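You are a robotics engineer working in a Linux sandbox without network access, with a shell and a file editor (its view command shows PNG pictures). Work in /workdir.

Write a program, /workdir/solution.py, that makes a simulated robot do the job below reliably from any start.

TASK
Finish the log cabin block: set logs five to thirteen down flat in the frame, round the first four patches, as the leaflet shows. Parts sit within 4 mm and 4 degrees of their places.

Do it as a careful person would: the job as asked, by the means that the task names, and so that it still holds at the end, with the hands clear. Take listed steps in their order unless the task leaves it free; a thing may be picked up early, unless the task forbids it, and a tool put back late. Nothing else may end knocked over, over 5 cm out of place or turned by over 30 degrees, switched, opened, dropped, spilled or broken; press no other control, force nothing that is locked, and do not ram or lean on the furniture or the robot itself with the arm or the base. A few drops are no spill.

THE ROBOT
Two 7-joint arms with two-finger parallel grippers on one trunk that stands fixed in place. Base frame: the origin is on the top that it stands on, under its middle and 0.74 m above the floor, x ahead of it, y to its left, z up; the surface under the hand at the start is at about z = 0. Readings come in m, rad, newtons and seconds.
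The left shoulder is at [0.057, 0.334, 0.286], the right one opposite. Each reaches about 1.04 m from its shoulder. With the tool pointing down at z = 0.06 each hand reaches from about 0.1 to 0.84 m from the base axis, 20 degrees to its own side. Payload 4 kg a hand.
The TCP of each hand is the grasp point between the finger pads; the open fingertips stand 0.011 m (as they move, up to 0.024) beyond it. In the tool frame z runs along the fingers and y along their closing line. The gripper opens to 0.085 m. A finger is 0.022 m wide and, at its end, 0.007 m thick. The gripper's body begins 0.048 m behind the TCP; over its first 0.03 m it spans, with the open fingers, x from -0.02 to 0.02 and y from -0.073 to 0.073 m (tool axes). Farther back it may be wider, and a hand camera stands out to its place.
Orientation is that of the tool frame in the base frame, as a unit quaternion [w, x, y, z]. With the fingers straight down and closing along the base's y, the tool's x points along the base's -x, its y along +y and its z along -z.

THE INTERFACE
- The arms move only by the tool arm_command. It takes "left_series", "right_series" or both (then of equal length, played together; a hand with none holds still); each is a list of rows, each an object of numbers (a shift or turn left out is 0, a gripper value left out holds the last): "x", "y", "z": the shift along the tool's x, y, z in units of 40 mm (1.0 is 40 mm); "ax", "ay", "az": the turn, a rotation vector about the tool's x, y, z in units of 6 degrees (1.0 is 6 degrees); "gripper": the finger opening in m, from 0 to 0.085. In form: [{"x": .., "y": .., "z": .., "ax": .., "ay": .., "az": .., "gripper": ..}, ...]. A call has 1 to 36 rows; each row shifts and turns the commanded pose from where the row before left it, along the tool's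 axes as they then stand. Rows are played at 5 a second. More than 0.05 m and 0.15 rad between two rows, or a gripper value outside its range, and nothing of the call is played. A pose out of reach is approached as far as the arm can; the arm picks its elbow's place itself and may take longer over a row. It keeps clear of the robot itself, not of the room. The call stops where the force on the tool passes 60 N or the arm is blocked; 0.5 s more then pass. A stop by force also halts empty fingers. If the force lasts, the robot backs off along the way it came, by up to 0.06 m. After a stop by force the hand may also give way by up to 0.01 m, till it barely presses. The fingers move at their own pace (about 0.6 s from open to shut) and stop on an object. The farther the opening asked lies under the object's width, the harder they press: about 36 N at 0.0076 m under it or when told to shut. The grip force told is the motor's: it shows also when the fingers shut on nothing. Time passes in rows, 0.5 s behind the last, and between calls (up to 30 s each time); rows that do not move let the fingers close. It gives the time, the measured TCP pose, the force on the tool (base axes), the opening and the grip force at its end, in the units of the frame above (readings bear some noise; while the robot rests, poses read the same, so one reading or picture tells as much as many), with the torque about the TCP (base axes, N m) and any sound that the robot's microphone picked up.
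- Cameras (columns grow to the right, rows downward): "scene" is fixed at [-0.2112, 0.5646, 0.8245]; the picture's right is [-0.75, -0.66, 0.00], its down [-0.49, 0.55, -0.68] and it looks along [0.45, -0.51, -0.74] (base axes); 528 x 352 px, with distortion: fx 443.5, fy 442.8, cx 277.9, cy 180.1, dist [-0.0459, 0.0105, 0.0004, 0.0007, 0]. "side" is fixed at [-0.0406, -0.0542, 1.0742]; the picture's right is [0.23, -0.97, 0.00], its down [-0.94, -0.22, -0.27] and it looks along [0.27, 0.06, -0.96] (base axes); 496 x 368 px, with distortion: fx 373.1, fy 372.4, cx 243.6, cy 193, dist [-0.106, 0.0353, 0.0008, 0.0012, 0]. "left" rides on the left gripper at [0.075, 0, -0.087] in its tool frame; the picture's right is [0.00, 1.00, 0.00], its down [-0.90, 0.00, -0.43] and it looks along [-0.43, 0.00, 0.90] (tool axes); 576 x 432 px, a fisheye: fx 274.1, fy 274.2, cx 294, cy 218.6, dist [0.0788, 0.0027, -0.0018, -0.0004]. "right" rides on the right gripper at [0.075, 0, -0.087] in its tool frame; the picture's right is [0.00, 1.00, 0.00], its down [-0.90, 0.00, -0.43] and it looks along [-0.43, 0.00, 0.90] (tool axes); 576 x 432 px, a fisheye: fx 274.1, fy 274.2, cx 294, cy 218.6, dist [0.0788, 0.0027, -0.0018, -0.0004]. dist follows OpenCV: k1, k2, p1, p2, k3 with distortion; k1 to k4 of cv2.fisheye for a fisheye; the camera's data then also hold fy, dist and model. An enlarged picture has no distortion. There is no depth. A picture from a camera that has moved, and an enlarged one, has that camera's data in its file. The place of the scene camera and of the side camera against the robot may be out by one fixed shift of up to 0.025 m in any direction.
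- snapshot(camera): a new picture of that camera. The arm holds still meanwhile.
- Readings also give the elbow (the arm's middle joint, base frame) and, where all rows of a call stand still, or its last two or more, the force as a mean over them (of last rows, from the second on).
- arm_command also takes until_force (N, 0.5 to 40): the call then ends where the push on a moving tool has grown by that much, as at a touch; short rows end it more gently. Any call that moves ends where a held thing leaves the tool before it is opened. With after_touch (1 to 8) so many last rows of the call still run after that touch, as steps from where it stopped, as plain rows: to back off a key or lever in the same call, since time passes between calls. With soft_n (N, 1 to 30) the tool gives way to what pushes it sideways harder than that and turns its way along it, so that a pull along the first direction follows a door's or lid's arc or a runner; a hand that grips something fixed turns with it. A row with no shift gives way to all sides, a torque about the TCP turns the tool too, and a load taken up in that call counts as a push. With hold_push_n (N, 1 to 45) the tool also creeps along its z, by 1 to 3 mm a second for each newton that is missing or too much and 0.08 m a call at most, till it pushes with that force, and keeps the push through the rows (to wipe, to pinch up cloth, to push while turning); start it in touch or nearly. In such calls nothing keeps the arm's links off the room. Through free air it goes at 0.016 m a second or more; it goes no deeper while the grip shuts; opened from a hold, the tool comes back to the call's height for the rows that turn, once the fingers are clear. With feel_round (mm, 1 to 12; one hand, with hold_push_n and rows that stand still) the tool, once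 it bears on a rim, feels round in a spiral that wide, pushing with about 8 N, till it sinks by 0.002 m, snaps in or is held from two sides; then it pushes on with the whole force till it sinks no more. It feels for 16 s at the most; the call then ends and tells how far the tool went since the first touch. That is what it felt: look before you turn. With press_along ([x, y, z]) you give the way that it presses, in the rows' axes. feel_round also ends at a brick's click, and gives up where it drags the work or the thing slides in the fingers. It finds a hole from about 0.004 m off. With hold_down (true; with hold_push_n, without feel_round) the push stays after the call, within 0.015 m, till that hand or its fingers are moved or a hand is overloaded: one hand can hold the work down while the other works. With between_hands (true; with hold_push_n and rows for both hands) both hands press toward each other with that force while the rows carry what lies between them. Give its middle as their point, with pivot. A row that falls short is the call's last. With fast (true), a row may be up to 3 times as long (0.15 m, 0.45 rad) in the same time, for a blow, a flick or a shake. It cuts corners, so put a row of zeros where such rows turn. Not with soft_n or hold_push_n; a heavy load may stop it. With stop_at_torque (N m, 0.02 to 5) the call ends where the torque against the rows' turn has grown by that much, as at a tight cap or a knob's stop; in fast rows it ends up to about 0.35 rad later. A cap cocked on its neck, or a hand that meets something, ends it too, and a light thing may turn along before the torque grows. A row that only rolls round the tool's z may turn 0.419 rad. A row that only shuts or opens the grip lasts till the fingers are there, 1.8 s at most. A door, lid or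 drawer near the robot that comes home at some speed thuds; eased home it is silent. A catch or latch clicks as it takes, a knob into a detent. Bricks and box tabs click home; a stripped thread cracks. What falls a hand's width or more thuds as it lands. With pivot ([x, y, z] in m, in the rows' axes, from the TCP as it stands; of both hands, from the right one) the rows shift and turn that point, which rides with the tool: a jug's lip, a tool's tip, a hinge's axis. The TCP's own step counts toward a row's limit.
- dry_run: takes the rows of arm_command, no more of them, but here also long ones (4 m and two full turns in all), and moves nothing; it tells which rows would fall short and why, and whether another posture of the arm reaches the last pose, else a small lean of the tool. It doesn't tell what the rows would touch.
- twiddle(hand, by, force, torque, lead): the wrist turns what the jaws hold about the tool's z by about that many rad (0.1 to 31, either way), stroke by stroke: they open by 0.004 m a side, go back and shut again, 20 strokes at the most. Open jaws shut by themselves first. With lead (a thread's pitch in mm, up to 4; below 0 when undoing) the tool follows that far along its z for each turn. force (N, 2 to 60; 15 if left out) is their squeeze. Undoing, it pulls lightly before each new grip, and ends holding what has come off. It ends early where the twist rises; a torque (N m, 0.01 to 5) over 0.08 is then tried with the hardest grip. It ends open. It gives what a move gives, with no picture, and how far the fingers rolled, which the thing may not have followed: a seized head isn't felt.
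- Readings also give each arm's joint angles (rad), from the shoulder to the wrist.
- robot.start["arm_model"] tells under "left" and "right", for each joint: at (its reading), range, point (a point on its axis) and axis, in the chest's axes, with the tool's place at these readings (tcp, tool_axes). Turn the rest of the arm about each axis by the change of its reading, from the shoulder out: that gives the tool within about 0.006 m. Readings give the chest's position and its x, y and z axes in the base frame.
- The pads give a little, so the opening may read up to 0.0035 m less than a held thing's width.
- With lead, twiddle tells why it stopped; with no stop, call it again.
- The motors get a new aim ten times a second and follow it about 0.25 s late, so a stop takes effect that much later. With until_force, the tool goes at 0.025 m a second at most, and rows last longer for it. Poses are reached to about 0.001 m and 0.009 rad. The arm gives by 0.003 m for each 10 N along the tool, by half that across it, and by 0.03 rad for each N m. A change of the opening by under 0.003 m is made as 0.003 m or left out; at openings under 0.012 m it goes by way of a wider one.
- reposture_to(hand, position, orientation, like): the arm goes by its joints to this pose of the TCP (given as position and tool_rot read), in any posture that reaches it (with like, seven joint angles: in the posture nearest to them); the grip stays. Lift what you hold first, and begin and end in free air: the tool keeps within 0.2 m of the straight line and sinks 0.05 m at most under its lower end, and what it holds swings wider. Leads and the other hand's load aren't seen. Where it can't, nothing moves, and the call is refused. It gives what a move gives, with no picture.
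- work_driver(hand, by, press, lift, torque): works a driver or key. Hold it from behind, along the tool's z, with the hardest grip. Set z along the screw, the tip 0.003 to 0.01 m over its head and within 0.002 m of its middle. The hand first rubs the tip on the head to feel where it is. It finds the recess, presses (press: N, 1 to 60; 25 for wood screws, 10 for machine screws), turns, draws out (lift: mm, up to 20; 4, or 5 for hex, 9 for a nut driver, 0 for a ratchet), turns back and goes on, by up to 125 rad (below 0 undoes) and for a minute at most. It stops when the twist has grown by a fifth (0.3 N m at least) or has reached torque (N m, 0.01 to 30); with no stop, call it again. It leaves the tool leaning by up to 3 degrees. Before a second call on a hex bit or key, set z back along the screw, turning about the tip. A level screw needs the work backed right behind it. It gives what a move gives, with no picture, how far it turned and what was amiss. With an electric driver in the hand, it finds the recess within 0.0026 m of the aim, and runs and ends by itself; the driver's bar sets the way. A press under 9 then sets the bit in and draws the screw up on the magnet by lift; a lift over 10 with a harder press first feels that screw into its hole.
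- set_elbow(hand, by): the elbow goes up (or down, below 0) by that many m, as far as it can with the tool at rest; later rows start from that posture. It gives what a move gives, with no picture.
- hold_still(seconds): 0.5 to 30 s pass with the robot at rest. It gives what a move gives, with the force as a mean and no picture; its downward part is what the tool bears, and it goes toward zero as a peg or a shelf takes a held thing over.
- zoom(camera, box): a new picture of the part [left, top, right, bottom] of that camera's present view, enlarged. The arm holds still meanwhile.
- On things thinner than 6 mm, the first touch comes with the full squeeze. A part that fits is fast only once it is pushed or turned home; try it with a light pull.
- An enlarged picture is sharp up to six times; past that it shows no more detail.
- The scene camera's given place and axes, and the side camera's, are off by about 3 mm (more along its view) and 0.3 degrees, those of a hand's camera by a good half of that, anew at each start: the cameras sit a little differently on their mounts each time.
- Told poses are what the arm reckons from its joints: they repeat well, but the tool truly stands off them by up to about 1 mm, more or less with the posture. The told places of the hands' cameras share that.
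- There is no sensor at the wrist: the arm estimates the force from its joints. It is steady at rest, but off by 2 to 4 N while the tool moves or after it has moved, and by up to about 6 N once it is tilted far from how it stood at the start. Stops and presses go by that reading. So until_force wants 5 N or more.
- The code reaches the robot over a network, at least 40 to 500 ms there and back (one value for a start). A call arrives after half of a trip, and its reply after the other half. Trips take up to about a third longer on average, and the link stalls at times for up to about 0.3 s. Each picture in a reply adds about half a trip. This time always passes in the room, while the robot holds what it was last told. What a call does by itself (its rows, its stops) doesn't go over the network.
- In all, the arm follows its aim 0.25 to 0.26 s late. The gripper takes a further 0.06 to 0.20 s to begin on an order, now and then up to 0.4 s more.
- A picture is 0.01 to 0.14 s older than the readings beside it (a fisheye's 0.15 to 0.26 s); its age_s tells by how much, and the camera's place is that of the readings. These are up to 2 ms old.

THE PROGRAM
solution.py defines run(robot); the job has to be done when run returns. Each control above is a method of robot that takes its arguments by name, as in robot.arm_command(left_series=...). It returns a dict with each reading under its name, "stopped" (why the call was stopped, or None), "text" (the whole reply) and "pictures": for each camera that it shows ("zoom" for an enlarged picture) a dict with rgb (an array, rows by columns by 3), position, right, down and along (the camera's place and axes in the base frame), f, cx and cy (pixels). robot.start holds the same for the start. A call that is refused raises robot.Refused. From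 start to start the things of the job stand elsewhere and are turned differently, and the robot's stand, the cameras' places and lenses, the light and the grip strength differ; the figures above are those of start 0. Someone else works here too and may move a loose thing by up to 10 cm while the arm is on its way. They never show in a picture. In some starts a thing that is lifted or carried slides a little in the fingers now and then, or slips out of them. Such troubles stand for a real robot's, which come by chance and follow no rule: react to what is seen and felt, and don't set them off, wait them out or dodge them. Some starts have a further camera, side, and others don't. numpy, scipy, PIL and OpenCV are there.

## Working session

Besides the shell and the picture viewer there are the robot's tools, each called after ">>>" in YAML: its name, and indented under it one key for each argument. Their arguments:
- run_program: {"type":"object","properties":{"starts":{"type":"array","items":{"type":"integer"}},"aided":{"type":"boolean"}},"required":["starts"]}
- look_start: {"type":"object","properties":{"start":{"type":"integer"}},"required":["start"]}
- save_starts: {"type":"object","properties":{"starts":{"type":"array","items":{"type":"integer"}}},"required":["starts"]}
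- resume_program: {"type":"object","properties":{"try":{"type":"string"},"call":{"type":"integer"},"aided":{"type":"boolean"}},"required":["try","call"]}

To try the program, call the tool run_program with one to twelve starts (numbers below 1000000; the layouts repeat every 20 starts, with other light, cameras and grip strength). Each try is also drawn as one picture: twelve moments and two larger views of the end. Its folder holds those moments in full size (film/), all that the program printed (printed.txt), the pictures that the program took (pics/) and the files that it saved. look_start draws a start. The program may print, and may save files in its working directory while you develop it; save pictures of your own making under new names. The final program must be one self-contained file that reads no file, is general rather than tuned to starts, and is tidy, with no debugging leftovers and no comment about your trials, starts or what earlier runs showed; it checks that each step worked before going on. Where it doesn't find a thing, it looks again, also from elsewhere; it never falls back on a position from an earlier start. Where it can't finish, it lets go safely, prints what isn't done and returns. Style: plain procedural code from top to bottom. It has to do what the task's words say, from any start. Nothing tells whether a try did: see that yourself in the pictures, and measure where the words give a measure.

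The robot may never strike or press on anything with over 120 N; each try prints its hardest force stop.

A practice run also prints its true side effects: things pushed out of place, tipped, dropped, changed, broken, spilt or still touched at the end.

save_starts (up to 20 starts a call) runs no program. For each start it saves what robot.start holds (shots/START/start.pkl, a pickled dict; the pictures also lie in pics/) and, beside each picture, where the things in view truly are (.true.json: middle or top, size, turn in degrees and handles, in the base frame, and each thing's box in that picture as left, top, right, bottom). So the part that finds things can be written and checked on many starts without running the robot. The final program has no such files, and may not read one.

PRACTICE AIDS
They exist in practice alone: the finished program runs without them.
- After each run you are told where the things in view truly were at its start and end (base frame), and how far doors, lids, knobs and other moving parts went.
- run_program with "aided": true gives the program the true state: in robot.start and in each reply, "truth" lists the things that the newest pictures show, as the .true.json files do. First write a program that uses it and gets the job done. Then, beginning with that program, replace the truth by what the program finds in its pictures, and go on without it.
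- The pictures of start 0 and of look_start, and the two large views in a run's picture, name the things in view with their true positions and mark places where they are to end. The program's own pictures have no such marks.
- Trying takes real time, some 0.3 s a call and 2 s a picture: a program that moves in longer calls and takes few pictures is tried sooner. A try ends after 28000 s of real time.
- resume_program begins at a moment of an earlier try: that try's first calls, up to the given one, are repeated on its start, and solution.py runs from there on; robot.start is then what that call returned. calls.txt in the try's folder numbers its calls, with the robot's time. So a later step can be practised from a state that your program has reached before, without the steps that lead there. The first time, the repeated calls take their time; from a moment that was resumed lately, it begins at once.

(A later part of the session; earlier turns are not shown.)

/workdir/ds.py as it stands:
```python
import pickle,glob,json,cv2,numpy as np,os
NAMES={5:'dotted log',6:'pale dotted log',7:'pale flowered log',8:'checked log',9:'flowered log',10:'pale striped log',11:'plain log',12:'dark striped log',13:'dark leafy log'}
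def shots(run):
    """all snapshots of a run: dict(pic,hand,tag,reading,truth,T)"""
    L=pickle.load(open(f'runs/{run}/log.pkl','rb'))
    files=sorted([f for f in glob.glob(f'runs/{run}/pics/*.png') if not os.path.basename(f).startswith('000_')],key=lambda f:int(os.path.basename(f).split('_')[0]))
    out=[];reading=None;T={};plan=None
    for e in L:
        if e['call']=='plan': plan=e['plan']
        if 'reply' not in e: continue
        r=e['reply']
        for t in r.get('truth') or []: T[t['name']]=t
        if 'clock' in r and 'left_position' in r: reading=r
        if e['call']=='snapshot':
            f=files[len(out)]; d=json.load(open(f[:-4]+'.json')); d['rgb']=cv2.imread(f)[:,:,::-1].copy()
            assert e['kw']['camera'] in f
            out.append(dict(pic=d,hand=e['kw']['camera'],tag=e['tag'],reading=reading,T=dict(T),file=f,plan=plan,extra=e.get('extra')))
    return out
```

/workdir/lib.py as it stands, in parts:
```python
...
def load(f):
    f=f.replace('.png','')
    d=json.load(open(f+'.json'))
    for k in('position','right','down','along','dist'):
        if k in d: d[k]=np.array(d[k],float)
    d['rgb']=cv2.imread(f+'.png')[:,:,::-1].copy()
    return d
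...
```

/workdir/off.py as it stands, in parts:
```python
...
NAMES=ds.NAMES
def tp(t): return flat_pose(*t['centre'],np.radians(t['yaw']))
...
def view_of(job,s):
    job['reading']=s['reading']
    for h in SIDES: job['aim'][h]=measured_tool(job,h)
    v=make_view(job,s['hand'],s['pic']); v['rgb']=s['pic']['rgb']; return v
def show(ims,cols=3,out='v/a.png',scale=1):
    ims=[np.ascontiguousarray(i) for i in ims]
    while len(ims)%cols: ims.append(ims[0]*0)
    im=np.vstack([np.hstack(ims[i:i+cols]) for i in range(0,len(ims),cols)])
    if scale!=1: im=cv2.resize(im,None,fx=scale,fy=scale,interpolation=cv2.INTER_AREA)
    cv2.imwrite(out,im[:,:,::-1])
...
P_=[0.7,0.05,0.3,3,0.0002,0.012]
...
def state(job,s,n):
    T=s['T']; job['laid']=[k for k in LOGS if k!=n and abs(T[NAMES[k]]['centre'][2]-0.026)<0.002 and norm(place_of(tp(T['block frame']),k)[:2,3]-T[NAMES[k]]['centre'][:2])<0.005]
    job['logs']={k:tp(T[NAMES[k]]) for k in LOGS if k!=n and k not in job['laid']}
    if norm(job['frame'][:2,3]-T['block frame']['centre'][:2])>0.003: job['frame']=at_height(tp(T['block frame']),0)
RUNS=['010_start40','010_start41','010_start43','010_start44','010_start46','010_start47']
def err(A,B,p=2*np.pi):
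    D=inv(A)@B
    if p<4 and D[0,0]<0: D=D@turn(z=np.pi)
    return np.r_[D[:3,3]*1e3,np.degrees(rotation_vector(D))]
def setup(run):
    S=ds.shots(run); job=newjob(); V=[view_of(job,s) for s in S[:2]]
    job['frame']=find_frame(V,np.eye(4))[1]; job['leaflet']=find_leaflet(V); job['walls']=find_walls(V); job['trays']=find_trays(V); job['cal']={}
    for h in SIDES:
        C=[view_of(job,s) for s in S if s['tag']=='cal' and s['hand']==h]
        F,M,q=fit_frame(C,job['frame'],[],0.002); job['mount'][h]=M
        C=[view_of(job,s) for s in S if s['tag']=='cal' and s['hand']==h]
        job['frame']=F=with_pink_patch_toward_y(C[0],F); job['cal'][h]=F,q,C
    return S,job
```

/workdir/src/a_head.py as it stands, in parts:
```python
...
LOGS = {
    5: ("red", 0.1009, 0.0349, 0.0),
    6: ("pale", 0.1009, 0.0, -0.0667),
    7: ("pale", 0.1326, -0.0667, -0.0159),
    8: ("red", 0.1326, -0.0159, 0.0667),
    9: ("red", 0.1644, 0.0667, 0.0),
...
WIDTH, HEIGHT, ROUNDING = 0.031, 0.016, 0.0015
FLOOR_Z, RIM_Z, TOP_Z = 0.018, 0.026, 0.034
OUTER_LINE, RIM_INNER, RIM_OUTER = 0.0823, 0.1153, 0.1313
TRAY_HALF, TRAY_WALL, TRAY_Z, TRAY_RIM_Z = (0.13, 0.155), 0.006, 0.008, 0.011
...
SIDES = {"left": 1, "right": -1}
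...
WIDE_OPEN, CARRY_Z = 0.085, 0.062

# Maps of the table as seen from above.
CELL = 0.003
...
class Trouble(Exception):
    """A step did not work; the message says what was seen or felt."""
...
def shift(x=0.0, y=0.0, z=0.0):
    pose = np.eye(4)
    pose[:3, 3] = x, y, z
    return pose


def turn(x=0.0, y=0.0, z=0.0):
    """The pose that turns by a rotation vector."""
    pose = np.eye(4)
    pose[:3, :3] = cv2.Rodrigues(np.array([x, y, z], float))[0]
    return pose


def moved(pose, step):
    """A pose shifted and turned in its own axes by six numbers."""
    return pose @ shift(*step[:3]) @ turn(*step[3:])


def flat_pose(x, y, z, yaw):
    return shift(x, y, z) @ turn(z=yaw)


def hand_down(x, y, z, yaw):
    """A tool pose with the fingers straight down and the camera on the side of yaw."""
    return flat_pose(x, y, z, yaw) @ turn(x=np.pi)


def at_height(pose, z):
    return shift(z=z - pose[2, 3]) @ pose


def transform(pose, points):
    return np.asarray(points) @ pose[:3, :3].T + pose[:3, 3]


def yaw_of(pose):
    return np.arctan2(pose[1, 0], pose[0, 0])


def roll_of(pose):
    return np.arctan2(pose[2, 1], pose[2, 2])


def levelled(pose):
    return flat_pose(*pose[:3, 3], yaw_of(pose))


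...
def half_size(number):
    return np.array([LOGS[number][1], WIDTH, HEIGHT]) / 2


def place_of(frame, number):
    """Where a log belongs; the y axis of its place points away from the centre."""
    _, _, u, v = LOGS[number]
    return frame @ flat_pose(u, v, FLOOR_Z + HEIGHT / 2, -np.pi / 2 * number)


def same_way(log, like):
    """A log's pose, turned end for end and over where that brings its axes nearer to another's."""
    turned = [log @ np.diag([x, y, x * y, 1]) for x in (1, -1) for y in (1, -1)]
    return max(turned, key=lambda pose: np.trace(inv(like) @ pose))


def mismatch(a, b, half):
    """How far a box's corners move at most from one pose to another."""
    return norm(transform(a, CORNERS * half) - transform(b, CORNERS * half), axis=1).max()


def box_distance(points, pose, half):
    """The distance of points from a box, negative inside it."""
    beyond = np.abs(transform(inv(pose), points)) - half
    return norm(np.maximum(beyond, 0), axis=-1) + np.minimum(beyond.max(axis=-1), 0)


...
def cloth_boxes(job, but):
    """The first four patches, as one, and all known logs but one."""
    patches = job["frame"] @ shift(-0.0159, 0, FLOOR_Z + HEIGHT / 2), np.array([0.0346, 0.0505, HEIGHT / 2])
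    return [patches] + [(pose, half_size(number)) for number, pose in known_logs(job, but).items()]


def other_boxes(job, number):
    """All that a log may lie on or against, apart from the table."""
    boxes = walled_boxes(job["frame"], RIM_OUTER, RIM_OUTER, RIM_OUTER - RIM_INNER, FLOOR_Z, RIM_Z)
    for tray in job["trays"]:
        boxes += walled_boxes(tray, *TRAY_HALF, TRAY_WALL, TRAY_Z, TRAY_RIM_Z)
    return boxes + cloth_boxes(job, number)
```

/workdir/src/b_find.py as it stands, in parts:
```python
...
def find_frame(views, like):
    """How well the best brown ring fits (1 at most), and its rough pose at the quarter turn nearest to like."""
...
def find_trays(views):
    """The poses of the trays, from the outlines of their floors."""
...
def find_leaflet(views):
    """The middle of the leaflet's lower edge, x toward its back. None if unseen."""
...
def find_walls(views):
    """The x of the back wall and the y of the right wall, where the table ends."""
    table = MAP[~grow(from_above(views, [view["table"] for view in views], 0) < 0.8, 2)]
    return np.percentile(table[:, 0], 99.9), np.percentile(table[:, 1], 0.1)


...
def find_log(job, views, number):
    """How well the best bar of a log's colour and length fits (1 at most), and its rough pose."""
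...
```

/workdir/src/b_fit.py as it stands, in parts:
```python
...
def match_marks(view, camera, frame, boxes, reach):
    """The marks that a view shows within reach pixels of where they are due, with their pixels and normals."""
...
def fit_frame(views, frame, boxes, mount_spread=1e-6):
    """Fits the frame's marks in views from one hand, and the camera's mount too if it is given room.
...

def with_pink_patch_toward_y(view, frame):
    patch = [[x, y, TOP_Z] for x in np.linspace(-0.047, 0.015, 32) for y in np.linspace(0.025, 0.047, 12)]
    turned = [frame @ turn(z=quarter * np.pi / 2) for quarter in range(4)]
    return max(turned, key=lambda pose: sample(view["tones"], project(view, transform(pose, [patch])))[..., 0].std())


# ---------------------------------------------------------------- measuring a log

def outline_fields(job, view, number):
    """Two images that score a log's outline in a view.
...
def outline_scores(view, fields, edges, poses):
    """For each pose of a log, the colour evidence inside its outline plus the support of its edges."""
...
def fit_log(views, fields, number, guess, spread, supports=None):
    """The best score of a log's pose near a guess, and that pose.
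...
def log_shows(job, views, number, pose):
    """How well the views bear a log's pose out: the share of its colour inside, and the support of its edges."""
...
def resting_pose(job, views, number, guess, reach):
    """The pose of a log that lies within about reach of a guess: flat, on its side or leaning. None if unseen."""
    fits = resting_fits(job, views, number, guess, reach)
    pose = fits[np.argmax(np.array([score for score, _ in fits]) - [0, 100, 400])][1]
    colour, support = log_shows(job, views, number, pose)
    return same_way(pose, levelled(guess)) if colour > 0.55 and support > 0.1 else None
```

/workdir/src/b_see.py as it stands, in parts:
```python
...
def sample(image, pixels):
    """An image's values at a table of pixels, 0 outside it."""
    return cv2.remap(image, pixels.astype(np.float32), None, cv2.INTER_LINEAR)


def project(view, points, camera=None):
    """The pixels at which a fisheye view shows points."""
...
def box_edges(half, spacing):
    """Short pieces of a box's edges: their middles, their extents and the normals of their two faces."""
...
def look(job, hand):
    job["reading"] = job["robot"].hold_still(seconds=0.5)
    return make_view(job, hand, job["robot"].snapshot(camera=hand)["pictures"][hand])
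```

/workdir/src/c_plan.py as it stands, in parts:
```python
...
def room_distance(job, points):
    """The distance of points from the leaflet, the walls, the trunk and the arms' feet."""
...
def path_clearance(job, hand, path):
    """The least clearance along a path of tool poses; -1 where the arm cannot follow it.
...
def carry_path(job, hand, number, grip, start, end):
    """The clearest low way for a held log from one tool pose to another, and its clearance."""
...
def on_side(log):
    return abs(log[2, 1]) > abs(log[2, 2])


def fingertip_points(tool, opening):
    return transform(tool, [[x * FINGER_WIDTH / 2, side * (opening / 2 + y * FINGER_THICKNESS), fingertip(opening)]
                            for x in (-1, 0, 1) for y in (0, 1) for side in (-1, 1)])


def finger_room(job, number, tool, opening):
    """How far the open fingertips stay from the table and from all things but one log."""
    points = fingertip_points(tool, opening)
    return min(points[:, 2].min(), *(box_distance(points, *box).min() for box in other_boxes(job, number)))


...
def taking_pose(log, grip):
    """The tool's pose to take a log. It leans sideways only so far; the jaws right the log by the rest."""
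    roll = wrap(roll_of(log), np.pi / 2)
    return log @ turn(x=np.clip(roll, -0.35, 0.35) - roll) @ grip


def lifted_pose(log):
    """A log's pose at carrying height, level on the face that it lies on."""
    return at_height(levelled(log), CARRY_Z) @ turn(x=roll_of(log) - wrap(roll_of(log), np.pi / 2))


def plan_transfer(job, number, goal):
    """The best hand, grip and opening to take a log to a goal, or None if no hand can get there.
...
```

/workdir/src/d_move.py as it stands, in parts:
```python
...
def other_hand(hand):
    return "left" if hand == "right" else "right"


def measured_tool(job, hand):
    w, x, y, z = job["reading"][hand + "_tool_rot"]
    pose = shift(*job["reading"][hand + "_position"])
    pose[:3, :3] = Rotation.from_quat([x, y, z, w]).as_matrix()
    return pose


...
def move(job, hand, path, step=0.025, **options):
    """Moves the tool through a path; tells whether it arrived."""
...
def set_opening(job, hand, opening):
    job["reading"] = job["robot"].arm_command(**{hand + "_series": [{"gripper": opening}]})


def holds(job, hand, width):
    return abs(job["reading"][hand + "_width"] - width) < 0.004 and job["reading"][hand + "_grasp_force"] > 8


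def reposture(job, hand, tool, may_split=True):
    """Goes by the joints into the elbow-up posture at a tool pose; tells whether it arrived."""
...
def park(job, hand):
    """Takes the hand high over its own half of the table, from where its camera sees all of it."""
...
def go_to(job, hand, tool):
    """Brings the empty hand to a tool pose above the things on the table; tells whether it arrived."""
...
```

```bash
cd /workdir && cat > t13.py <<'E'
exec(open('off.py').read())
ims=[]
for run in RUNS:
    S,job=setup(run)
    for s in S:
        if not s['tag'].endswith('over'): continue
        n=int(s['tag'].split()[0]); h=s['hand']
        state(job,s,n); v=view_of(job,s); P=tp(s['T'][NAMES[n]]); out=[];bad=False
        for d in([0.002,0.002],[0.012,0],[0,-0.032],None):
            if d is None: sc,g=find_frame([v],job['frame'])
            else: g=moved(job['frame'],[*d,0,0,0,0])
            F,_,q=fit_frame([v],g,cloth_boxes({**job,'frame':g},n)+[(P,half_size(n)+.003)]); e=err(job['frame'],F)[:2]
            out.append(f'{e.round(1)}{q:.2f}'); 
            if (norm(e)>1.8 and q>.5) or (norm(e)<1.8 and q<.5) or (d is None and norm(e)>1.8): bad=True
            if norm(e)<1.8 and q<.5 and d is None:
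                im=v['rgb'].copy(); pts,found,_,due=match_marks(v,v['camera'],F,cloth_boxes(job,n)+[(P,half_size(n)+.003)],3)
                for p in project(v,transform(F,due)): cv2.circle(im,tuple(p.round().astype(int).tolist()),3,(0,0,255),1)
                for p in found: cv2.circle(im,tuple(p.round().astype(int).tolist()),1,(255,255,0),-1)
                ims.append(im)
        if bad: print(run[-2:],n,*out,round(sc,2))
if ims: show(ims[:3])
E
python3 t13.py | tail -22
```

```text
46 5 [-0.2 -0.3]0.94 [-0.1 -0.3]0.93 [ -0.3 -34.6]0.70 [-0.3 -0.3]0.92 0.55
46 6 [2. 2.]0.00 [12.  0.]0.00 [  0. -32.]0.00 [338.4 189.1]0.00 0.1
46 7 [ 0.5 -0.5]0.42 [ 9.3 -0.8]0.39 [  0.3 -32. ]0.00 [-1.4 -1.1]0.40 0.45
46 8 [2. 2.]0.00 [12.  0.]0.00 [  0. -32.]0.00 [-5.1  1.5]0.00 0.25
46 8 [-0.1 -0.3]0.33 [10.1 -0.4]0.00 [  4.7 -34.5]0.25 [-0.8 -0.4]0.33 0.29
46 9 [2. 2.]0.00 [12.  0.]0.00 [  0. -32.]0.00 [ 335.7 -200.2]0.00 0.1
46 10 [2. 2.]0.00 [12.  0.]0.00 [  0. -32.]0.00 [-320.9   -2.9]0.52 0.09
46 10 [ 0.3 -0.2]0.33 [ 8.6 -0.2]0.03 [ -0.2 -39.8]0.36 [ 0.3 -0.2]0.42 0.39
46 11 [2. 2.]0.00 [12.  0.]0.00 [  0. -32.]0.00 [257.    8.1]0.00 0.09
46 12 [2. 2.]0.00 [12.  0.]0.00 [  0. -32.]0.00 [-339.7 -209.8]0.00 0.1
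46 13 [2. 2.]0.00 [12.  0.]0.00 [  0. -32.]0.00 [251.    7.4]0.00 0.11
46 13 [2. 2.]0.00 [12.  0.]0.00 [  0. -32.]0.00 [253.6  10.7]0.00 0.11
47 5 [-0.4  2. ]0.00 [12.  0.]0.00 [ -0.9 -32. ]0.00 [-246.3   56. ]0.09 0.12
47 6 [2. 2.]0.00 [12.  0.]0.00 [  0. -32.]0.00 [ 413.7 -165.8]0.00 0.1
47 7 [-1.2  0.1]0.42 [-1.3  0.2]0.58 [ -1.2 -32.1]0.00 [-1.2  0.1]0.42 0.37
47 8 [2. 2.]0.00 [12.  0.]0.00 [  0. -32.]0.00 [-3.8 49.7]0.00 0.14
47 9 [2. 2.]0.00 [12.  0.]0.00 [  0. -32.]0.00 [ 272.7 -155.5]0.00 0.11
47 10 [2. 2.]0.00 [12.  0.]0.00 [  0. -32.]0.00 [-247.   113.2]0.00 0.09
47 10 [ 0.9 -0. ]0.58 [7.5 0. ]0.02 [  0.5 -39.9]0.38 [0.8 0.1]0.38 0.4
47 11 [2. 2.]0.00 [12.  0.]0.00 [  0. -32.]0.00 [417.6 305.8]0.00 0.08
47 12 [2. 2.]0.00 [12.  0.]0.00 [  0. -32.]0.00 [-243.7  -15.7]0.07 0.15
47 13 [2. 2.]0.00 [12.  0.]0.00 [  0. -32.]0.00 [296.1 240.9]0.00 0.09
```

View /workdir/v/a.png

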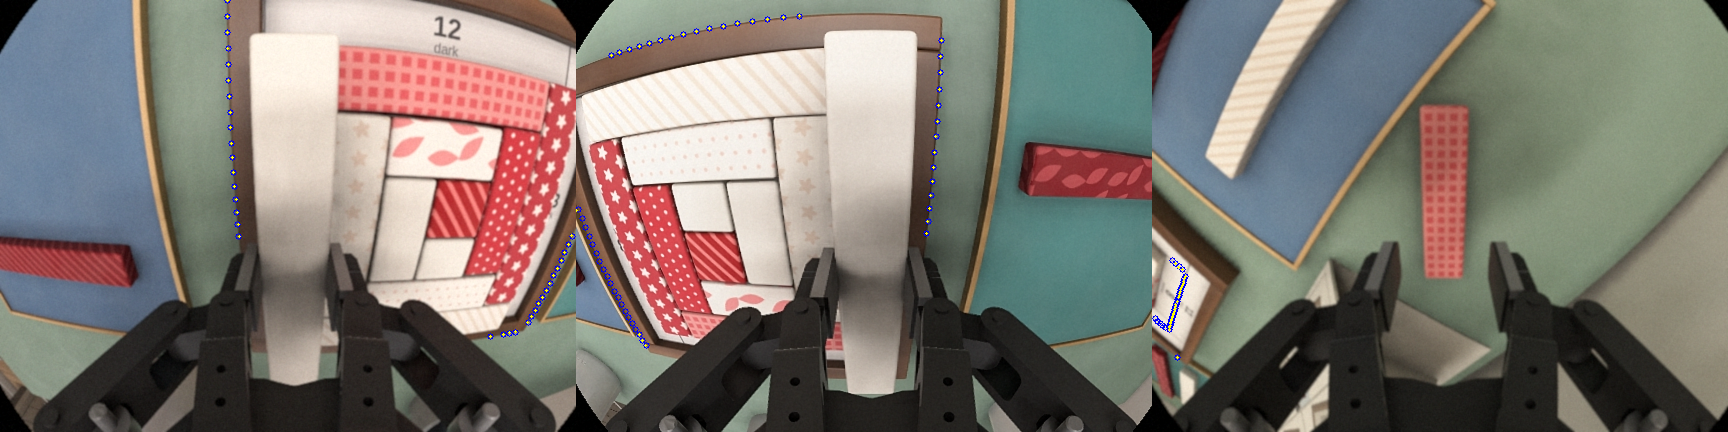

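```bash
cd /workdir && sed -i "s/endswith('over')/endswith(' over')/" t13.py && python3 t13.py | tail -22
```

```text
40 5 [-0.4  0.1]0.99 [-0.4  0.1]1.00 [ -0.4 -33.8]0.64 [-0.4  0.1]1.00 0.58
40 12 [-0.5 -0.2]0.97 [-0.5 -0.3]0.97 [ -0.5 -32.1]0.70 [-0.5 -0.3]0.95 0.46
41 9 [ 0.3 -1.2]1.00 [17.9 -1.2]0.15 [  0.2 -31.9]0.55 [ 0.3 -1.2]1.00 0.61
41 12 [0.9 0.5]0.96 [12.   0.1]0.00 [  1.  -31.5]0.71 [0.9 0.3]1.00 0.39
43 5 [-0.3 -0.7]0.93 [-0.3 -0.7]0.93 [ -0.2 -34.9]0.70 [-0.3 -0.7]0.93 0.59
43 11 [0.4 0.5]0.50 [24.1 -1.2]0.33 [ -0.1 -31.5]0.00 [-0.1  1.1]0.12 0.37
44 5 [-0.1 -0.5]0.98 [-0.1 -0.5]0.97 [ -0.2 -34.7]0.53 [-0.1 -0.5]0.98 0.56
44 11 [-0.   0.1]0.50 [14.6  0.2]0.82 [ -0.1 -38.2]0.17 [-0.3  0. ]0.47 0.48
46 5 [-0.2 -0.3]0.94 [-0.1 -0.3]0.93 [ -0.3 -34.6]0.70 [-0.3 -0.3]0.92 0.55
46 10 [ 0.3 -0.2]0.33 [ 8.6 -0.2]0.03 [ -0.2 -39.8]0.36 [ 0.3 -0.2]0.42 0.39
47 10 [ 0.9 -0. ]0.58 [7.5 0. ]0.02 [  0.5 -39.9]0.38 [0.8 0.1]0.38 0.4
```

```bash
cd /workdir && cat > src/e_main.py <<'E'


# ---------------------------------------------------------------- taking stock

def note_frame(job, rough):
    """Takes a rough pose of the frame only if it shows that the frame has been moved."""
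    if job["frame"] is None or mismatch(job["frame"], rough, np.array([RIM_OUTER, RIM_OUTER, 0])) > 0.012:
        job["frame"] = rough


def take_stock(job, views):
    """Finds the frame, the leaflet, the trays and the loose logs; tells whether the first two were seen."""
    score, frame = find_frame(views, np.eye(4) if job["frame"] is None else job["frame"])
    leaflet = find_leaflet(views)
    if score < 0.5 or leaflet is None:
        return False
    note_frame(job, frame)
    job.update(leaflet=leaflet, walls=find_walls(views), trays=find_trays(views), logs={})
    matches = [(*find_log(job, views, number), number) for number in LOGS if number not in job["laid"]]
    for score, pose, number in sorted(matches, key=lambda match: -match[0]):
        taken = any(box_distance(pose[:3, 3], other, half_size(n)) < 0.005 for n, other in job["logs"].items())
        if score > (0.8 if len(views) == 2 else 0.55) and not taken:
            fields = [outline_fields(job, view, number) for view in views]
            spread = np.array([0.004, 0.004, 0, 0, 0, 0.07])
            job["logs"][number] = fit_log(views, fields, number, pose, spread, other_boxes(job, number))[1]
    return True


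def survey(job, number):
    """Looks over the table from above, and from more places until a log is found."""
    for hand in SIDES:
        park(job, hand)
    views = [look(job, hand) for hand in SIDES]
    for x, y, z, yaw in ((0.25, 0.12, 0.36, 0), (0.42, 0.44, 0.42, 1.2), (None, None, None, None)):
        if take_stock(job, views) and number in job["logs"]:
            return
        for hand, side in SIDES.items():
            if x and reposture(job, hand, hand_down(x, side * y, z, side * yaw)):
                views.append(look(job, hand))
            park(job, hand)
    raise Trouble(f"log {number}, the frame or the leaflet was not found")


def calibrate(job, hand):
    """Measures how a hand's camera sits on its mount, from views of the frame from three sides."""
    for _ in range(3):
        views = []
        for quarter in (-1, 0, 1):
            column = [hand_down(*job["frame"][:2, 3], z, SIDES[hand] * quarter * np.pi / 2) for z in (0.19, 0.25, 0.32)]
            clear = [tool for tool in column if path_clearance(job, hand, [tool]) > 0.01]
            if clear and go_to(job, hand, clear[0]):
                views.append(look(job, hand))
        if len(views) > 1:
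            frame, mount, share = fit_frame(views, job["frame"], [], mount_spread=0.002)
            if share > 0.8:
                job["mount"][hand] = job["mount"][hand] @ mount
                job["frame"] = with_pink_patch_toward_y(views[0], at_height(levelled(frame), 0), mount)
                return
        survey(job, min(LOGS))
    raise Trouble(f"the {hand} camera did not get a steady view of the frame")


def track_frame(job, views, boxes):
    """Measures the frame in close views from one hand; tells whether it was seen well."""
    score, rough = find_frame(views, job["frame"])
    if score < 0.25:
        return False
    note_frame(job, rough)
    frame, _, share = fit_frame(views, job["frame"], cloth_boxes(job, None) + boxes)
    if share > 0.45:
        job["frame"] = at_height(levelled(frame), 0)
    return share > 0.45


def inspect(job, hand, number, guess, reach):
    """Measures a log under the raised hand from two sides. Where it is not seen, its pose is forgotten."""
    middle, views = job["aim"][hand], []
    set_opening(job, hand, WIDE_OPEN)
    for side in (-1, 1):
        tools = [at_height(middle @ shift(y=side * step), middle[2, 3]) for step in (0.045, 0.03, 0.015)]
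        move(job, hand, [next((tool for tool in tools if path_clearance(job, hand, [tool]) > 0.005), middle)])
        views.append(look(job, hand))
    job["logs"].pop(number, None)
    if norm(guess[:2, 3] - job["frame"][:2, 3]) < 0.2:
        track_frame(job, views, [(guess, half_size(number))])
    pose = resting_pose(job, views, number, guess, reach)
    if pose is None and reach < 0.02:
        pose = resting_pose(job, views, number, guess, 0.025)
    if pose is not None:
        job["logs"][number] = pose


# ---------------------------------------------------------------- taking a log

def in_place(job, number):
    log, place = job["logs"].get(number), place_of(job["frame"], number)
    return log is not None and mismatch(same_way(log, place), place, half_size(number)) < 0.003


def leans(log):
    return abs(log[2, 2]) < 0.9995


def free_spots(job, number):
    """Clear spots on the trays or the table for a log to lie flat, the nearest first."""
    log, boxes = job["logs"][number], other_boxes(job, number)
    outline = np.mgrid[-1:1:15j, -1:1:7j, 0:1].reshape(3, -1).T * (half_size(number) + [0.012, 0.04, 0])
    spots = []
    for x, y, z, yaw in itertools.product(np.arange(0.2, 0.5, 0.03), np.arange(-0.45, 0.46, 0.03), (0, TRAY_Z),
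                                          [yaw_of(pose) for pose in (log, log @ turn(z=np.pi / 2))]):
        points = transform(flat_pose(x, y, z + 0.002, yaw), outline)
        gaps = np.min([box_distance(points, *box) for box in boxes], axis=0)
        if gaps.min() > 0 and (z == 0 or gaps.max() < 0.003) and room_distance(job, points).min() > 0.03:
            spots.append(flat_pose(x, y, z + HEIGHT / 2, yaw))
    return sorted(spots, key=lambda spot: mismatch(spot, levelled(log), half_size(number)))


def make_plan(job, number):
    """A transfer to the log's place or, for a log on its side, to a spot where it is tipped over."""
    goals = [place_of(job["frame"], number)]
    if on_side(job["logs"][number]):
        tipped = shift(z=0.011) @ turn(x=np.sign(roll_of(job["logs"][number])) * np.radians(50))
        goals = [spot @ tipped for spot in free_spots(job, number)[:12]]
    for goal in goals:
        plan = plan_transfer(job, number, goal)
        if plan:
            return {**plan, "goal": goal}
    job["logs"].pop(number)
    raise Trouble(f"no hand can take log {number} where it lies")


def approach(job, number):
    """Brings a hand over a log and measures the log, until the plan suits how it lies."""
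    for _ in range(4):
        expected, plan = job["logs"][number], make_plan(job, number)
        hand, tool = plan["hand"], taking_pose(expected, plan["grip"])
        if not go_to(job, hand, shift(z=0.09) @ tool):
            job["barred"].append((hand, tool))
            raise Trouble(f"the hand did not get over log {number}")
        set_opening(job, hand, plan["opening"])
        log = None if leans(expected) else resting_pose(job, [look(job, hand)], number, expected, 0.008)
        if log is None or leans(log):
            inspect(job, hand, number, expected, 0.008)
            if number not in job["logs"]:
                raise Trouble(f"log {number} is not where it was")
            log = same_way(job["logs"][number], expected)
        job["logs"][number] = log
        change = mismatch(expected, log, half_size(number))
        room = finger_room(job, number, taking_pose(log, plan["grip"]), plan["opening"])
        if change < 0.004 and room > plan["fingers"] - 0.001 or change < 0.015 and room > 0.002:
            return plan
    raise Trouble(f"log {number} did not lie still")


def grasp(job, number, plan):
    """Looks once more from close by, then takes the log and lifts it."""
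    hand, log = plan["hand"], job["logs"][number]
    move(job, hand, [shift(z=0.09) @ taking_pose(log, plan["grip"])])
    set_opening(job, hand, plan["opening"])
    move(job, hand, [shift(z=0.025) @ taking_pose(log, plan["grip"])])
    view = look(job, hand)
    spread = np.array([0.002, 0.002, 0, 0, 0, 0.02])
    again = fit_log([view], [outline_fields(job, view, number)], number, log, spread)[1]
    if mismatch(log, again, half_size(number)) > 0.004 or not log_is_there(job, [view], number, again):
        raise Trouble(f"log {number} was moved")
    tool = taking_pose(again, plan["grip"])
    move(job, hand, [tool @ shift(z=-0.018), tool], step=0.005, until_force=8)
    if norm(measured_tool(job, hand)[:3, 3] - tool[:3, 3]) > 0.0025:
        job["barred"].append((hand, tool))
        raise Trouble(f"the fingers met something beside log {number}")
    set_opening(job, hand, plan["width"] - 0.011)
    if not holds(job, hand, plan["width"]):
        job["barred"].append((hand, tool))
        raise Trouble(f"the fingers did not close on log {number}")
    del job["logs"][number]
    path = [shift(z=0.015) @ tool, lifted_pose(again) @ plan["grip"]]
    if not move(job, hand, path, step=0.012) or not holds(job, hand, plan["width"]):
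        raise Trouble(f"log {number} did not come up")


def grip_seen(job, view, number, grip):
    """The grip as a view shows it, if the log sits clearly otherwise in the fingers than thought."""
    tool, fields = job["aim"][view["hand"]], [outline_fields(job, view, number)]
    thought = tool @ inv(grip)
    score, seen = fit_log([view], fields, number, thought, np.array([0.002, 0, 0.002, 0, 0.03, 0]))
    before = outline_scores(view, fields[0], box_edges(half_size(number) - P_[4], 0.005), thought[None])[0]
    return inv(seen) @ tool if score > before + 500 else grip


# ---------------------------------------------------------------- setting a log down

def carry(job, number, plan, goal):
    """Carries the held log to above a goal."""
    hand = plan["hand"]
    over = shift(z=CARRY_Z - goal[2, 3]) @ goal @ plan["end_for_end"] @ plan["grip"]
    path, room = carry_path(job, hand, number, plan["grip"], job["aim"][hand], over)
    if room <= 0:
        raise Trouble(f"there is no clear way for log {number}")
    for part in (path[1:7], path[7:]):
        if not move(job, hand, part) or not holds(job, hand, plan["width"]):
            raise Trouble(f"log {number} did not get to its place")
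        if abs(job["reading"][hand + "_joint angles"][2]) > 0.35:
            job["reading"] = job["robot"].set_elbow(hand=hand, by=0.2)


def line_up(job, number, plan):
    """Brings the held log over its place and looks, until the frame is seen well and stands still."""
    hand, lift = plan["hand"], 0.0
    carry(job, number, plan, place_of(job["frame"], number))
    for _ in range(8):
        view, before = look(job, hand), place_of(job["frame"], number)
        if not holds(job, hand, WIDTH):
            raise Trouble(f"log {number} slipped out")
        plan["grip"] = grip_seen(job, view, number, plan["grip"])
        held = job["aim"][hand] @ inv(plan["grip"]), half_size(number) + 0.002
        if not track_frame(job, [view], [held]):
            lift = min(lift + 0.03, 0.09)
            if not move(job, hand, [shift(z=CARRY_Z + lift - held[0][2, 3]) @ job["aim"][hand]]):
                break
            score, rough = find_frame([view, look(job, other_hand(hand))], job["frame"])
            if score > 0.35:
                note_frame(job, rough)
        elif mismatch(before, place_of(job["frame"], number), half_size(number)) < 0.0025:
            return
        if mismatch(before, place_of(job["frame"], number), half_size(number)) > 0.012:
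            carry(job, number, plan, place_of(job["frame"], number))
    raise Trouble(f"log {number} could not be lined up with its place")


def set_in(job, number, plan):
    """Lowers the log beside its neighbour till the fingertips are just above the block, and lets it sink in."""
    hand, place = plan["hand"], place_of(job["frame"], number)
    tool = place @ plan["end_for_end"] @ plan["grip"]
    tool = shift(z=TOP_Z + 0.001 - fingertip_points(tool, WIDTH)[:, 2].min()) @ tool
    outward = place[:3, 1]
    if not move(job, hand, [shift(*0.0012 * outward + [0, 0, 0.012]) @ tool], step=0.012, until_force=12):
        raise Trouble(f"log {number} did not get down to its place")
    move(job, hand, [shift(*0.001 * outward) @ tool, shift(*-0.0002 * outward) @ tool], step=0.003, until_force=8)
    set_opening(job, hand, WIDTH + 0.003)
    set_opening(job, hand, WIDTH + 0.012)


def tip_over(job, number, plan):
    """Sets a log that was taken on its side down on its edge, leaning so that it falls flat."""
    hand = plan["hand"]
    carry(job, number, plan, plan["goal"])
    move(job, hand, [plan["goal"] @ plan["end_for_end"] @ plan["grip"]], step=0.006, until_force=10)
    set_opening(job, hand, HEIGHT + 0.012)
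    move(job, hand, [job["aim"][hand] @ shift(z=-0.04)], step=0.012)
    move(job, hand, [lifted_pose(job["aim"][hand] @ inv(plan["grip"])) @ plan["grip"]])


def let_go(job, hand):
    """Sets down what the hand still holds, opens it, and raises it."""
    tool = job["aim"][hand]
    if holds(job, hand, WIDTH) or holds(job, hand, HEIGHT):
        move(job, hand, [at_height(tool, 0.028)], step=0.005, until_force=8)
        set_opening(job, hand, job["reading"][hand + "_width"] + 0.01)
    if tool[2, 3] < 0.13:
        move(job, hand, [at_height(job["aim"][hand], 0.145)])


def work_on(job, number):
    """One go at getting a log to its place, ending with a look at where it lies."""
    if number not in job["logs"]:
        survey(job, number)
    plan = approach(job, number)
    hand, reach = plan["hand"], 0.004
    if in_place(job, number):
        return
    if plan["fingers"] <= 0:
        return slide(job, number, hand)
    try:
        grasp(job, number, plan)
        if plan["width"] == HEIGHT:
            tip_over(job, number, plan)
            reach = 0.02
        else:
            plan["grip"] = grip_seen(job, look(job, hand), number, plan["grip"])
            line_up(job, number, plan)
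            set_in(job, number, plan)
    except Trouble as trouble:
        print(trouble)
        reach = 0.02
    guess = job["logs"].get(number, job["aim"][hand] @ inv(plan["grip"]))
    let_go(job, hand)
    inspect(job, hand, number, guess, reach)


def slide(job, number, hand):
    raise Trouble("no room")


def run(robot):
    job = dict(robot=robot, reading=robot.start, table={}, mount={hand: np.eye(4) for hand in SIDES},
               frame=None, leaflet=None, logs={}, laid=[], barred=[])
    job["aim"] = {hand: measured_tool(job, hand) for hand in SIDES}
    try:
        survey(job, min(LOGS))
        for hand in SIDES:
            calibrate(job, hand)
        for number in LOGS:
            job["barred"] = []
            job["logs"].pop(number, None)
            for _ in range(10):
                try:
                    work_on(job, number)
                except Trouble as trouble:
                    print(trouble)
                if in_place(job, number):
                    break
            else:
                raise Trouble(f"log {number} did not get into its place")
            del job["logs"][number]
            job["laid"].append(number)
        for hand in SIDES:
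            park(job, hand)
    except Trouble as trouble:
        print(f"Stopped: {trouble}. Not laid: logs {[number for number in LOGS if number not in job['laid']]}.")
E
python3 - <<'E'
s=open('/workdir/src/b_fit.py').read()
a=s.index('def with_pink'); b=s.index('# ---------------------------------------------------------------- measuring a log')
s=s[:a]+'''def with_pink_patch_toward_y(view, frame, mount):
    """The frame at the quarter turn at which the patch with the pink leaves lies toward its y."""
    patch = [[x, y, TOP_Z] for x in np.linspace(-0.047, 0.015, 32) for y in np.linspace(0.025, 0.047, 12)]

    def pattern(pose):
        return sample(view["tones"], project(view, transform(pose, [patch]), view["camera"] @ mount))[..., 0].std()

    return max((frame @ turn(z=quarter * np.pi / 2) for quarter in range(4)), key=pattern)


'''+s[b:]
s=s.replace('''    colour, support = log_shows(job, views, number, pose)
    return same_way(pose, levelled(guess)) if colour > 0.55 and support > 0.1 else None
''','''    return same_way(pose, levelled(guess)) if log_is_there(job, views, number, pose) else None


def log_is_there(job, views, number, pose):
    colour, support = log_shows(job, views, number, pose)
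    return colour > 0.75 and support > 0.12
''')
open('/workdir/src/b_fit.py','w').write(s)
s=open('/workdir/off.py').read()
s=s.replace("with_pink_patch_toward_y(C[0],F)","with_pink_patch_toward_y(C[0],F,np.eye(4))")
open('/workdir/off.py','w').write(s)
E
cat > src/x_log.py <<'E'


import pickle, time, traceback, sys, copy
NAMES={5:'dotted log',6:'pale dotted log',7:'pale flowered log',8:'checked log',9:'flowered log',10:'pale striped log',11:'plain log',12:'dark striped log',13:'dark leafy log'}
G={}
class Rec:
    def __init__(s,robot): s.r=robot; s.start=robot.start; s.Refused=robot.Refused; s.log=[]; s.T={}; s.note(robot.start)
    def note(s,r):
        for t in r.get('truth') or []: s.T[t['name']]=t
    def __getattr__(s,name):
        def f(**kw):
            fr=sys._getframe(1); st=[]; n=None; job=None
            while fr and fr.f_code.co_name!='run':
                st.append(fr.f_code.co_name); n=n or fr.f_locals.get('number'); job=job or fr.f_locals.get('job'); fr=fr.f_back
            tag=f"{n} "+'<'.join(x for x in st if x not in('look','move','work_on','<listcomp>','set_opening','reposture','wrapped'))
            try: r=getattr(s.r,name)(**kw)
            except s.r.Refused as ex:
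                s.log.append(dict(call=name,tag=tag,kw=kw,refused=str(ex))); raise
            s.note(r); e=dict(call=name,tag=tag,kw=kw,reply={k:v for k,v in r.items() if k!='pictures'})
            if name=='snapshot' and job: e['extra']=copy.deepcopy({k:v for k,v in job.items() if k!='robot'})
            s.log.append(e); return r
        return f
def spy(name):
    fn=globals()[name]
    def wrapped(*a,**k):
        r=fn(*a,**k)
        G['R'].log.append(dict(call='spy',tag=name,args=copy.deepcopy([x for x in a if isinstance(x,(int,float,str,np.ndarray))]),result=copy.deepcopy(r))); return r
    globals()[name]=wrapped
for _n in('resting_pose','resting_fits','log_shows','make_plan','grip_seen','fit_frame','find_log','find_frame','in_place'): spy(_n)
_run=run
def run(robot):
    G['R']=R=Rec(robot); t0=time.time()
    try: _run(R)
    except Exception: traceback.print_exc()
    pickle.dump(R.log,open('log.pkl','wb')); print('real',round(time.time()-t0))
E
cat > mk.sh <<'E'
#!/bin/sh
cd /workdir
cat src/a_head.py src/b_see.py src/b_find.py src/b_fit.py src/c_plan.py src/d_move.py src/e_main.py > solution.py
for x in "$@"; do cat src/$x.py >> solution.py; done
python3 -m py_compile solution.py && wc -l solution.py
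E
chmod +x mk.sh
sed -i 's/^# Maps of the table as seen from above./P_ = [0.7, 0.05, 0.3, 3, 0.0003, 0.012]\n&/' src/a_head.py
./mk.sh x_log; python3 -m pyflakes solution.py 2>&1 | head
```

```text
1228 solution.py
python3.13: No module named pyflakes
```

>>> run_program:
  starts: [40,43]
  aided: true

```text
start 40: the program ran to its end; ended at 736 s after 391 calls; force stops 0; side effects: none; picture: runs/011_start40/film.png
truly, at the start (base frame, m): block frame middle [0.314, 0.064, 0.017], turned -88.0 degrees; pale flowered log middle [0.225, 0.366, 0.016], turned -88.0 degrees; dark striped log middle [0.287, 0.374, 0.016], turned -91.0 degrees; dotted log middle [0.349, 0.366, 0.016], turned -89.0 degrees; pale striped log middle [0.412, 0.338, 0.016], turned -85.0 degrees; checked log middle [0.475, 0.412, 0.016], turned 97.0 degrees; flowered log middle [0.194, -0.281, 0.016], turned 105.0 degrees; pale dotted log middle [0.292, -0.276, 0.016], turned -76.0 degrees; dark leafy log middle [0.354, -0.267, 0.016], turned -74.0 degrees; plain log middle [0.412, -0.243, 0.016], turned -77.0 degrees; blue log tray middle [0.349, 0.37, 0.006], turned -90.0 degrees; log cabin leaflet middle [0.633, 0.015, 0.133], turned -90.0 degrees; teal log tray middle [0.323, -0.272, 0.006], turned -75.0 degrees
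truly, at the end (base frame, m): block frame middle [0.314, 0.064, 0.017], turned -88.0 degrees; pale flowered log middle [0.295, 0.131, 0.026], turned -179.0 degrees; dark striped log middle [0.411, 0.083, 0.026], turned -88.0 degrees; dotted log middle [0.315, 0.03, 0.026], turned -178.0 degrees; pale striped log middle [0.216, 0.062, 0.026], turned -87.0 degrees; checked log middle [0.38, 0.082, 0.026], turned 92.0 degrees; flowered log middle [0.317, -0.002, 0.026], turned -178.0 degrees; pale dotted log middle [0.247, 0.063, 0.026], turned -87.0 degrees; dark leafy log middle [0.316, -0.034, 0.026], turned 2.0 degrees; plain log middle [0.294, 0.162, 0.026], turned 2.0 degrees
real 996

start 43: the program ran to its end; ended at 662 s after 392 calls; force stops 0; side effects: none; picture: runs/011_start43/film.png
truly, at the start (base frame, m): block frame middle [0.289, 0.105, 0.017], turned -90.0 degrees; pale flowered log middle [0.095, 0.133, 0.008], turned 109.0 degrees; dark striped log middle [0.237, 0.424, 0.016], turned -91.0 degrees; dotted log middle [0.299, 0.416, 0.016], turned -89.0 degrees; pale striped log middle [0.361, 0.424, 0.016], turned -92.0 degrees; checked log middle [0.423, 0.416, 0.016], turned -89.0 degrees; flowered log middle [0.199, -0.209, 0.016], turned -91.0 degrees; pale dotted log middle [0.262, -0.204, 0.016], turned -93.0 degrees; dark leafy log middle [0.323, -0.214, 0.016], turned -92.0 degrees; plain log middle [0.385, -0.209, 0.016], turned -94.0 degrees; blue log tray middle [0.299, 0.42, 0.006], turned -90.0 degrees; log cabin leaflet middle [0.588, 0.106, 0.133], turned -90.0 degrees; teal log tray middle [0.292, -0.209, 0.006], turned -92.0 degrees
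truly, at the end (base frame, m): block frame middle [0.289, 0.105, 0.017], turned -90.0 degrees; pale flowered log middle [0.274, 0.171, 0.026], turned 180.0 degrees; dark striped log middle [0.387, 0.119, 0.026], turned -90.0 degrees; dotted log middle [0.289, 0.069, 0.026], turned 180.0 degrees; pale striped log middle [0.191, 0.105, 0.026], turned -90.0 degrees; checked log middle [0.356, 0.119, 0.026], turned -90.0 degrees; flowered log middle [0.289, 0.038, 0.026], turned 0.0 degrees; pale dotted log middle [0.223, 0.104, 0.026], turned -90.0 degrees; dark leafy log middle [0.289, 0.006, 0.026], turned 0.0 degrees; plain log middle [0.274, 0.203, 0.026], turned 0.0 degrees
real 955
```

```bash
cd /workdir && ls runs/011_start40 && cat > ev.py <<'E'
import sys,glob,pickle,numpy as np,os
exec(open('src/a_head.py').read())
from ds import NAMES
np.set_printoptions(precision=1,suppress=True,linewidth=170)
def tp(t): return flat_pose(*t['centre'],np.radians(t['yaw']))
for run in sorted(sum((glob.glob(f'runs/{a}*') for a in sys.argv[1:]),[])):
    if not os.path.exists(run+'/log.pkl'): print(run,'no log'); continue
    L=pickle.load(open(run+'/log.pkl','rb')); T={}; stops=[]; F0=None; pics=0
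    for e in L:
        if 'refused' in e: stops.append(e['tag']+' REFUSED')
        r=e.get('reply')
        if not r: continue
        pics+=e['call']=='snapshot'
        for t in r.get('truth') or []: T[t['name']]=t
        if r.get('stopped'): stops.append(e['tag']+':'+r['stopped'][:38])
        if 'out of reach' in r.get('text',''): stops.append(e['tag']+': reach')
        if 'clock' in r: clock=r['clock']
    out=[]
    if T:
      F=at_height(tp(T['block frame']),0)
      for n,k in NAMES.items():
        P=place_of(F,n); D=inv(P)@same_way(tp(T[k]),P); d=norm(D[:3,3])*1e3; tl=min(T[k]['tilt'],180-T[k]['tilt'])
        out.append(f"{d:.1f}"+('!' if d>3 or tl>1 or abs(yaw_of(D))>0.05 else '')+('^' if T[k]['tilt']>90 else ''))
    print(run[5:],round(clock),'s',pics,'pics',' '.join(out))
    for s in stops: print('    ',s)
    p=open(run+'/printed.txt').read().strip().split('\n')[:-1]
    if p: print('     >',' | '.join(p)[:700])
E
python3 ev.py 011
```

```text
calls.txt
film
film.png
log.pkl
pics
printed.txt
solution.py
011_start40 736 s 82 pics 0.9 1.4 1.2 0.2 0.9 1.5 0.7 0.8 1.5
     7 carry<line_up: reach
     9 carry<line_up: reach
     11 carry<line_up: reach
011_start43 662 s 82 pics 1.1 1.2 1.1 1.9 0.3 0.4 1.0 1.9 0.6
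     5 carry<line_up: reach
     9 carry<line_up: reach
     11 carry<line_up: reach
     13 carry<line_up: reach
```

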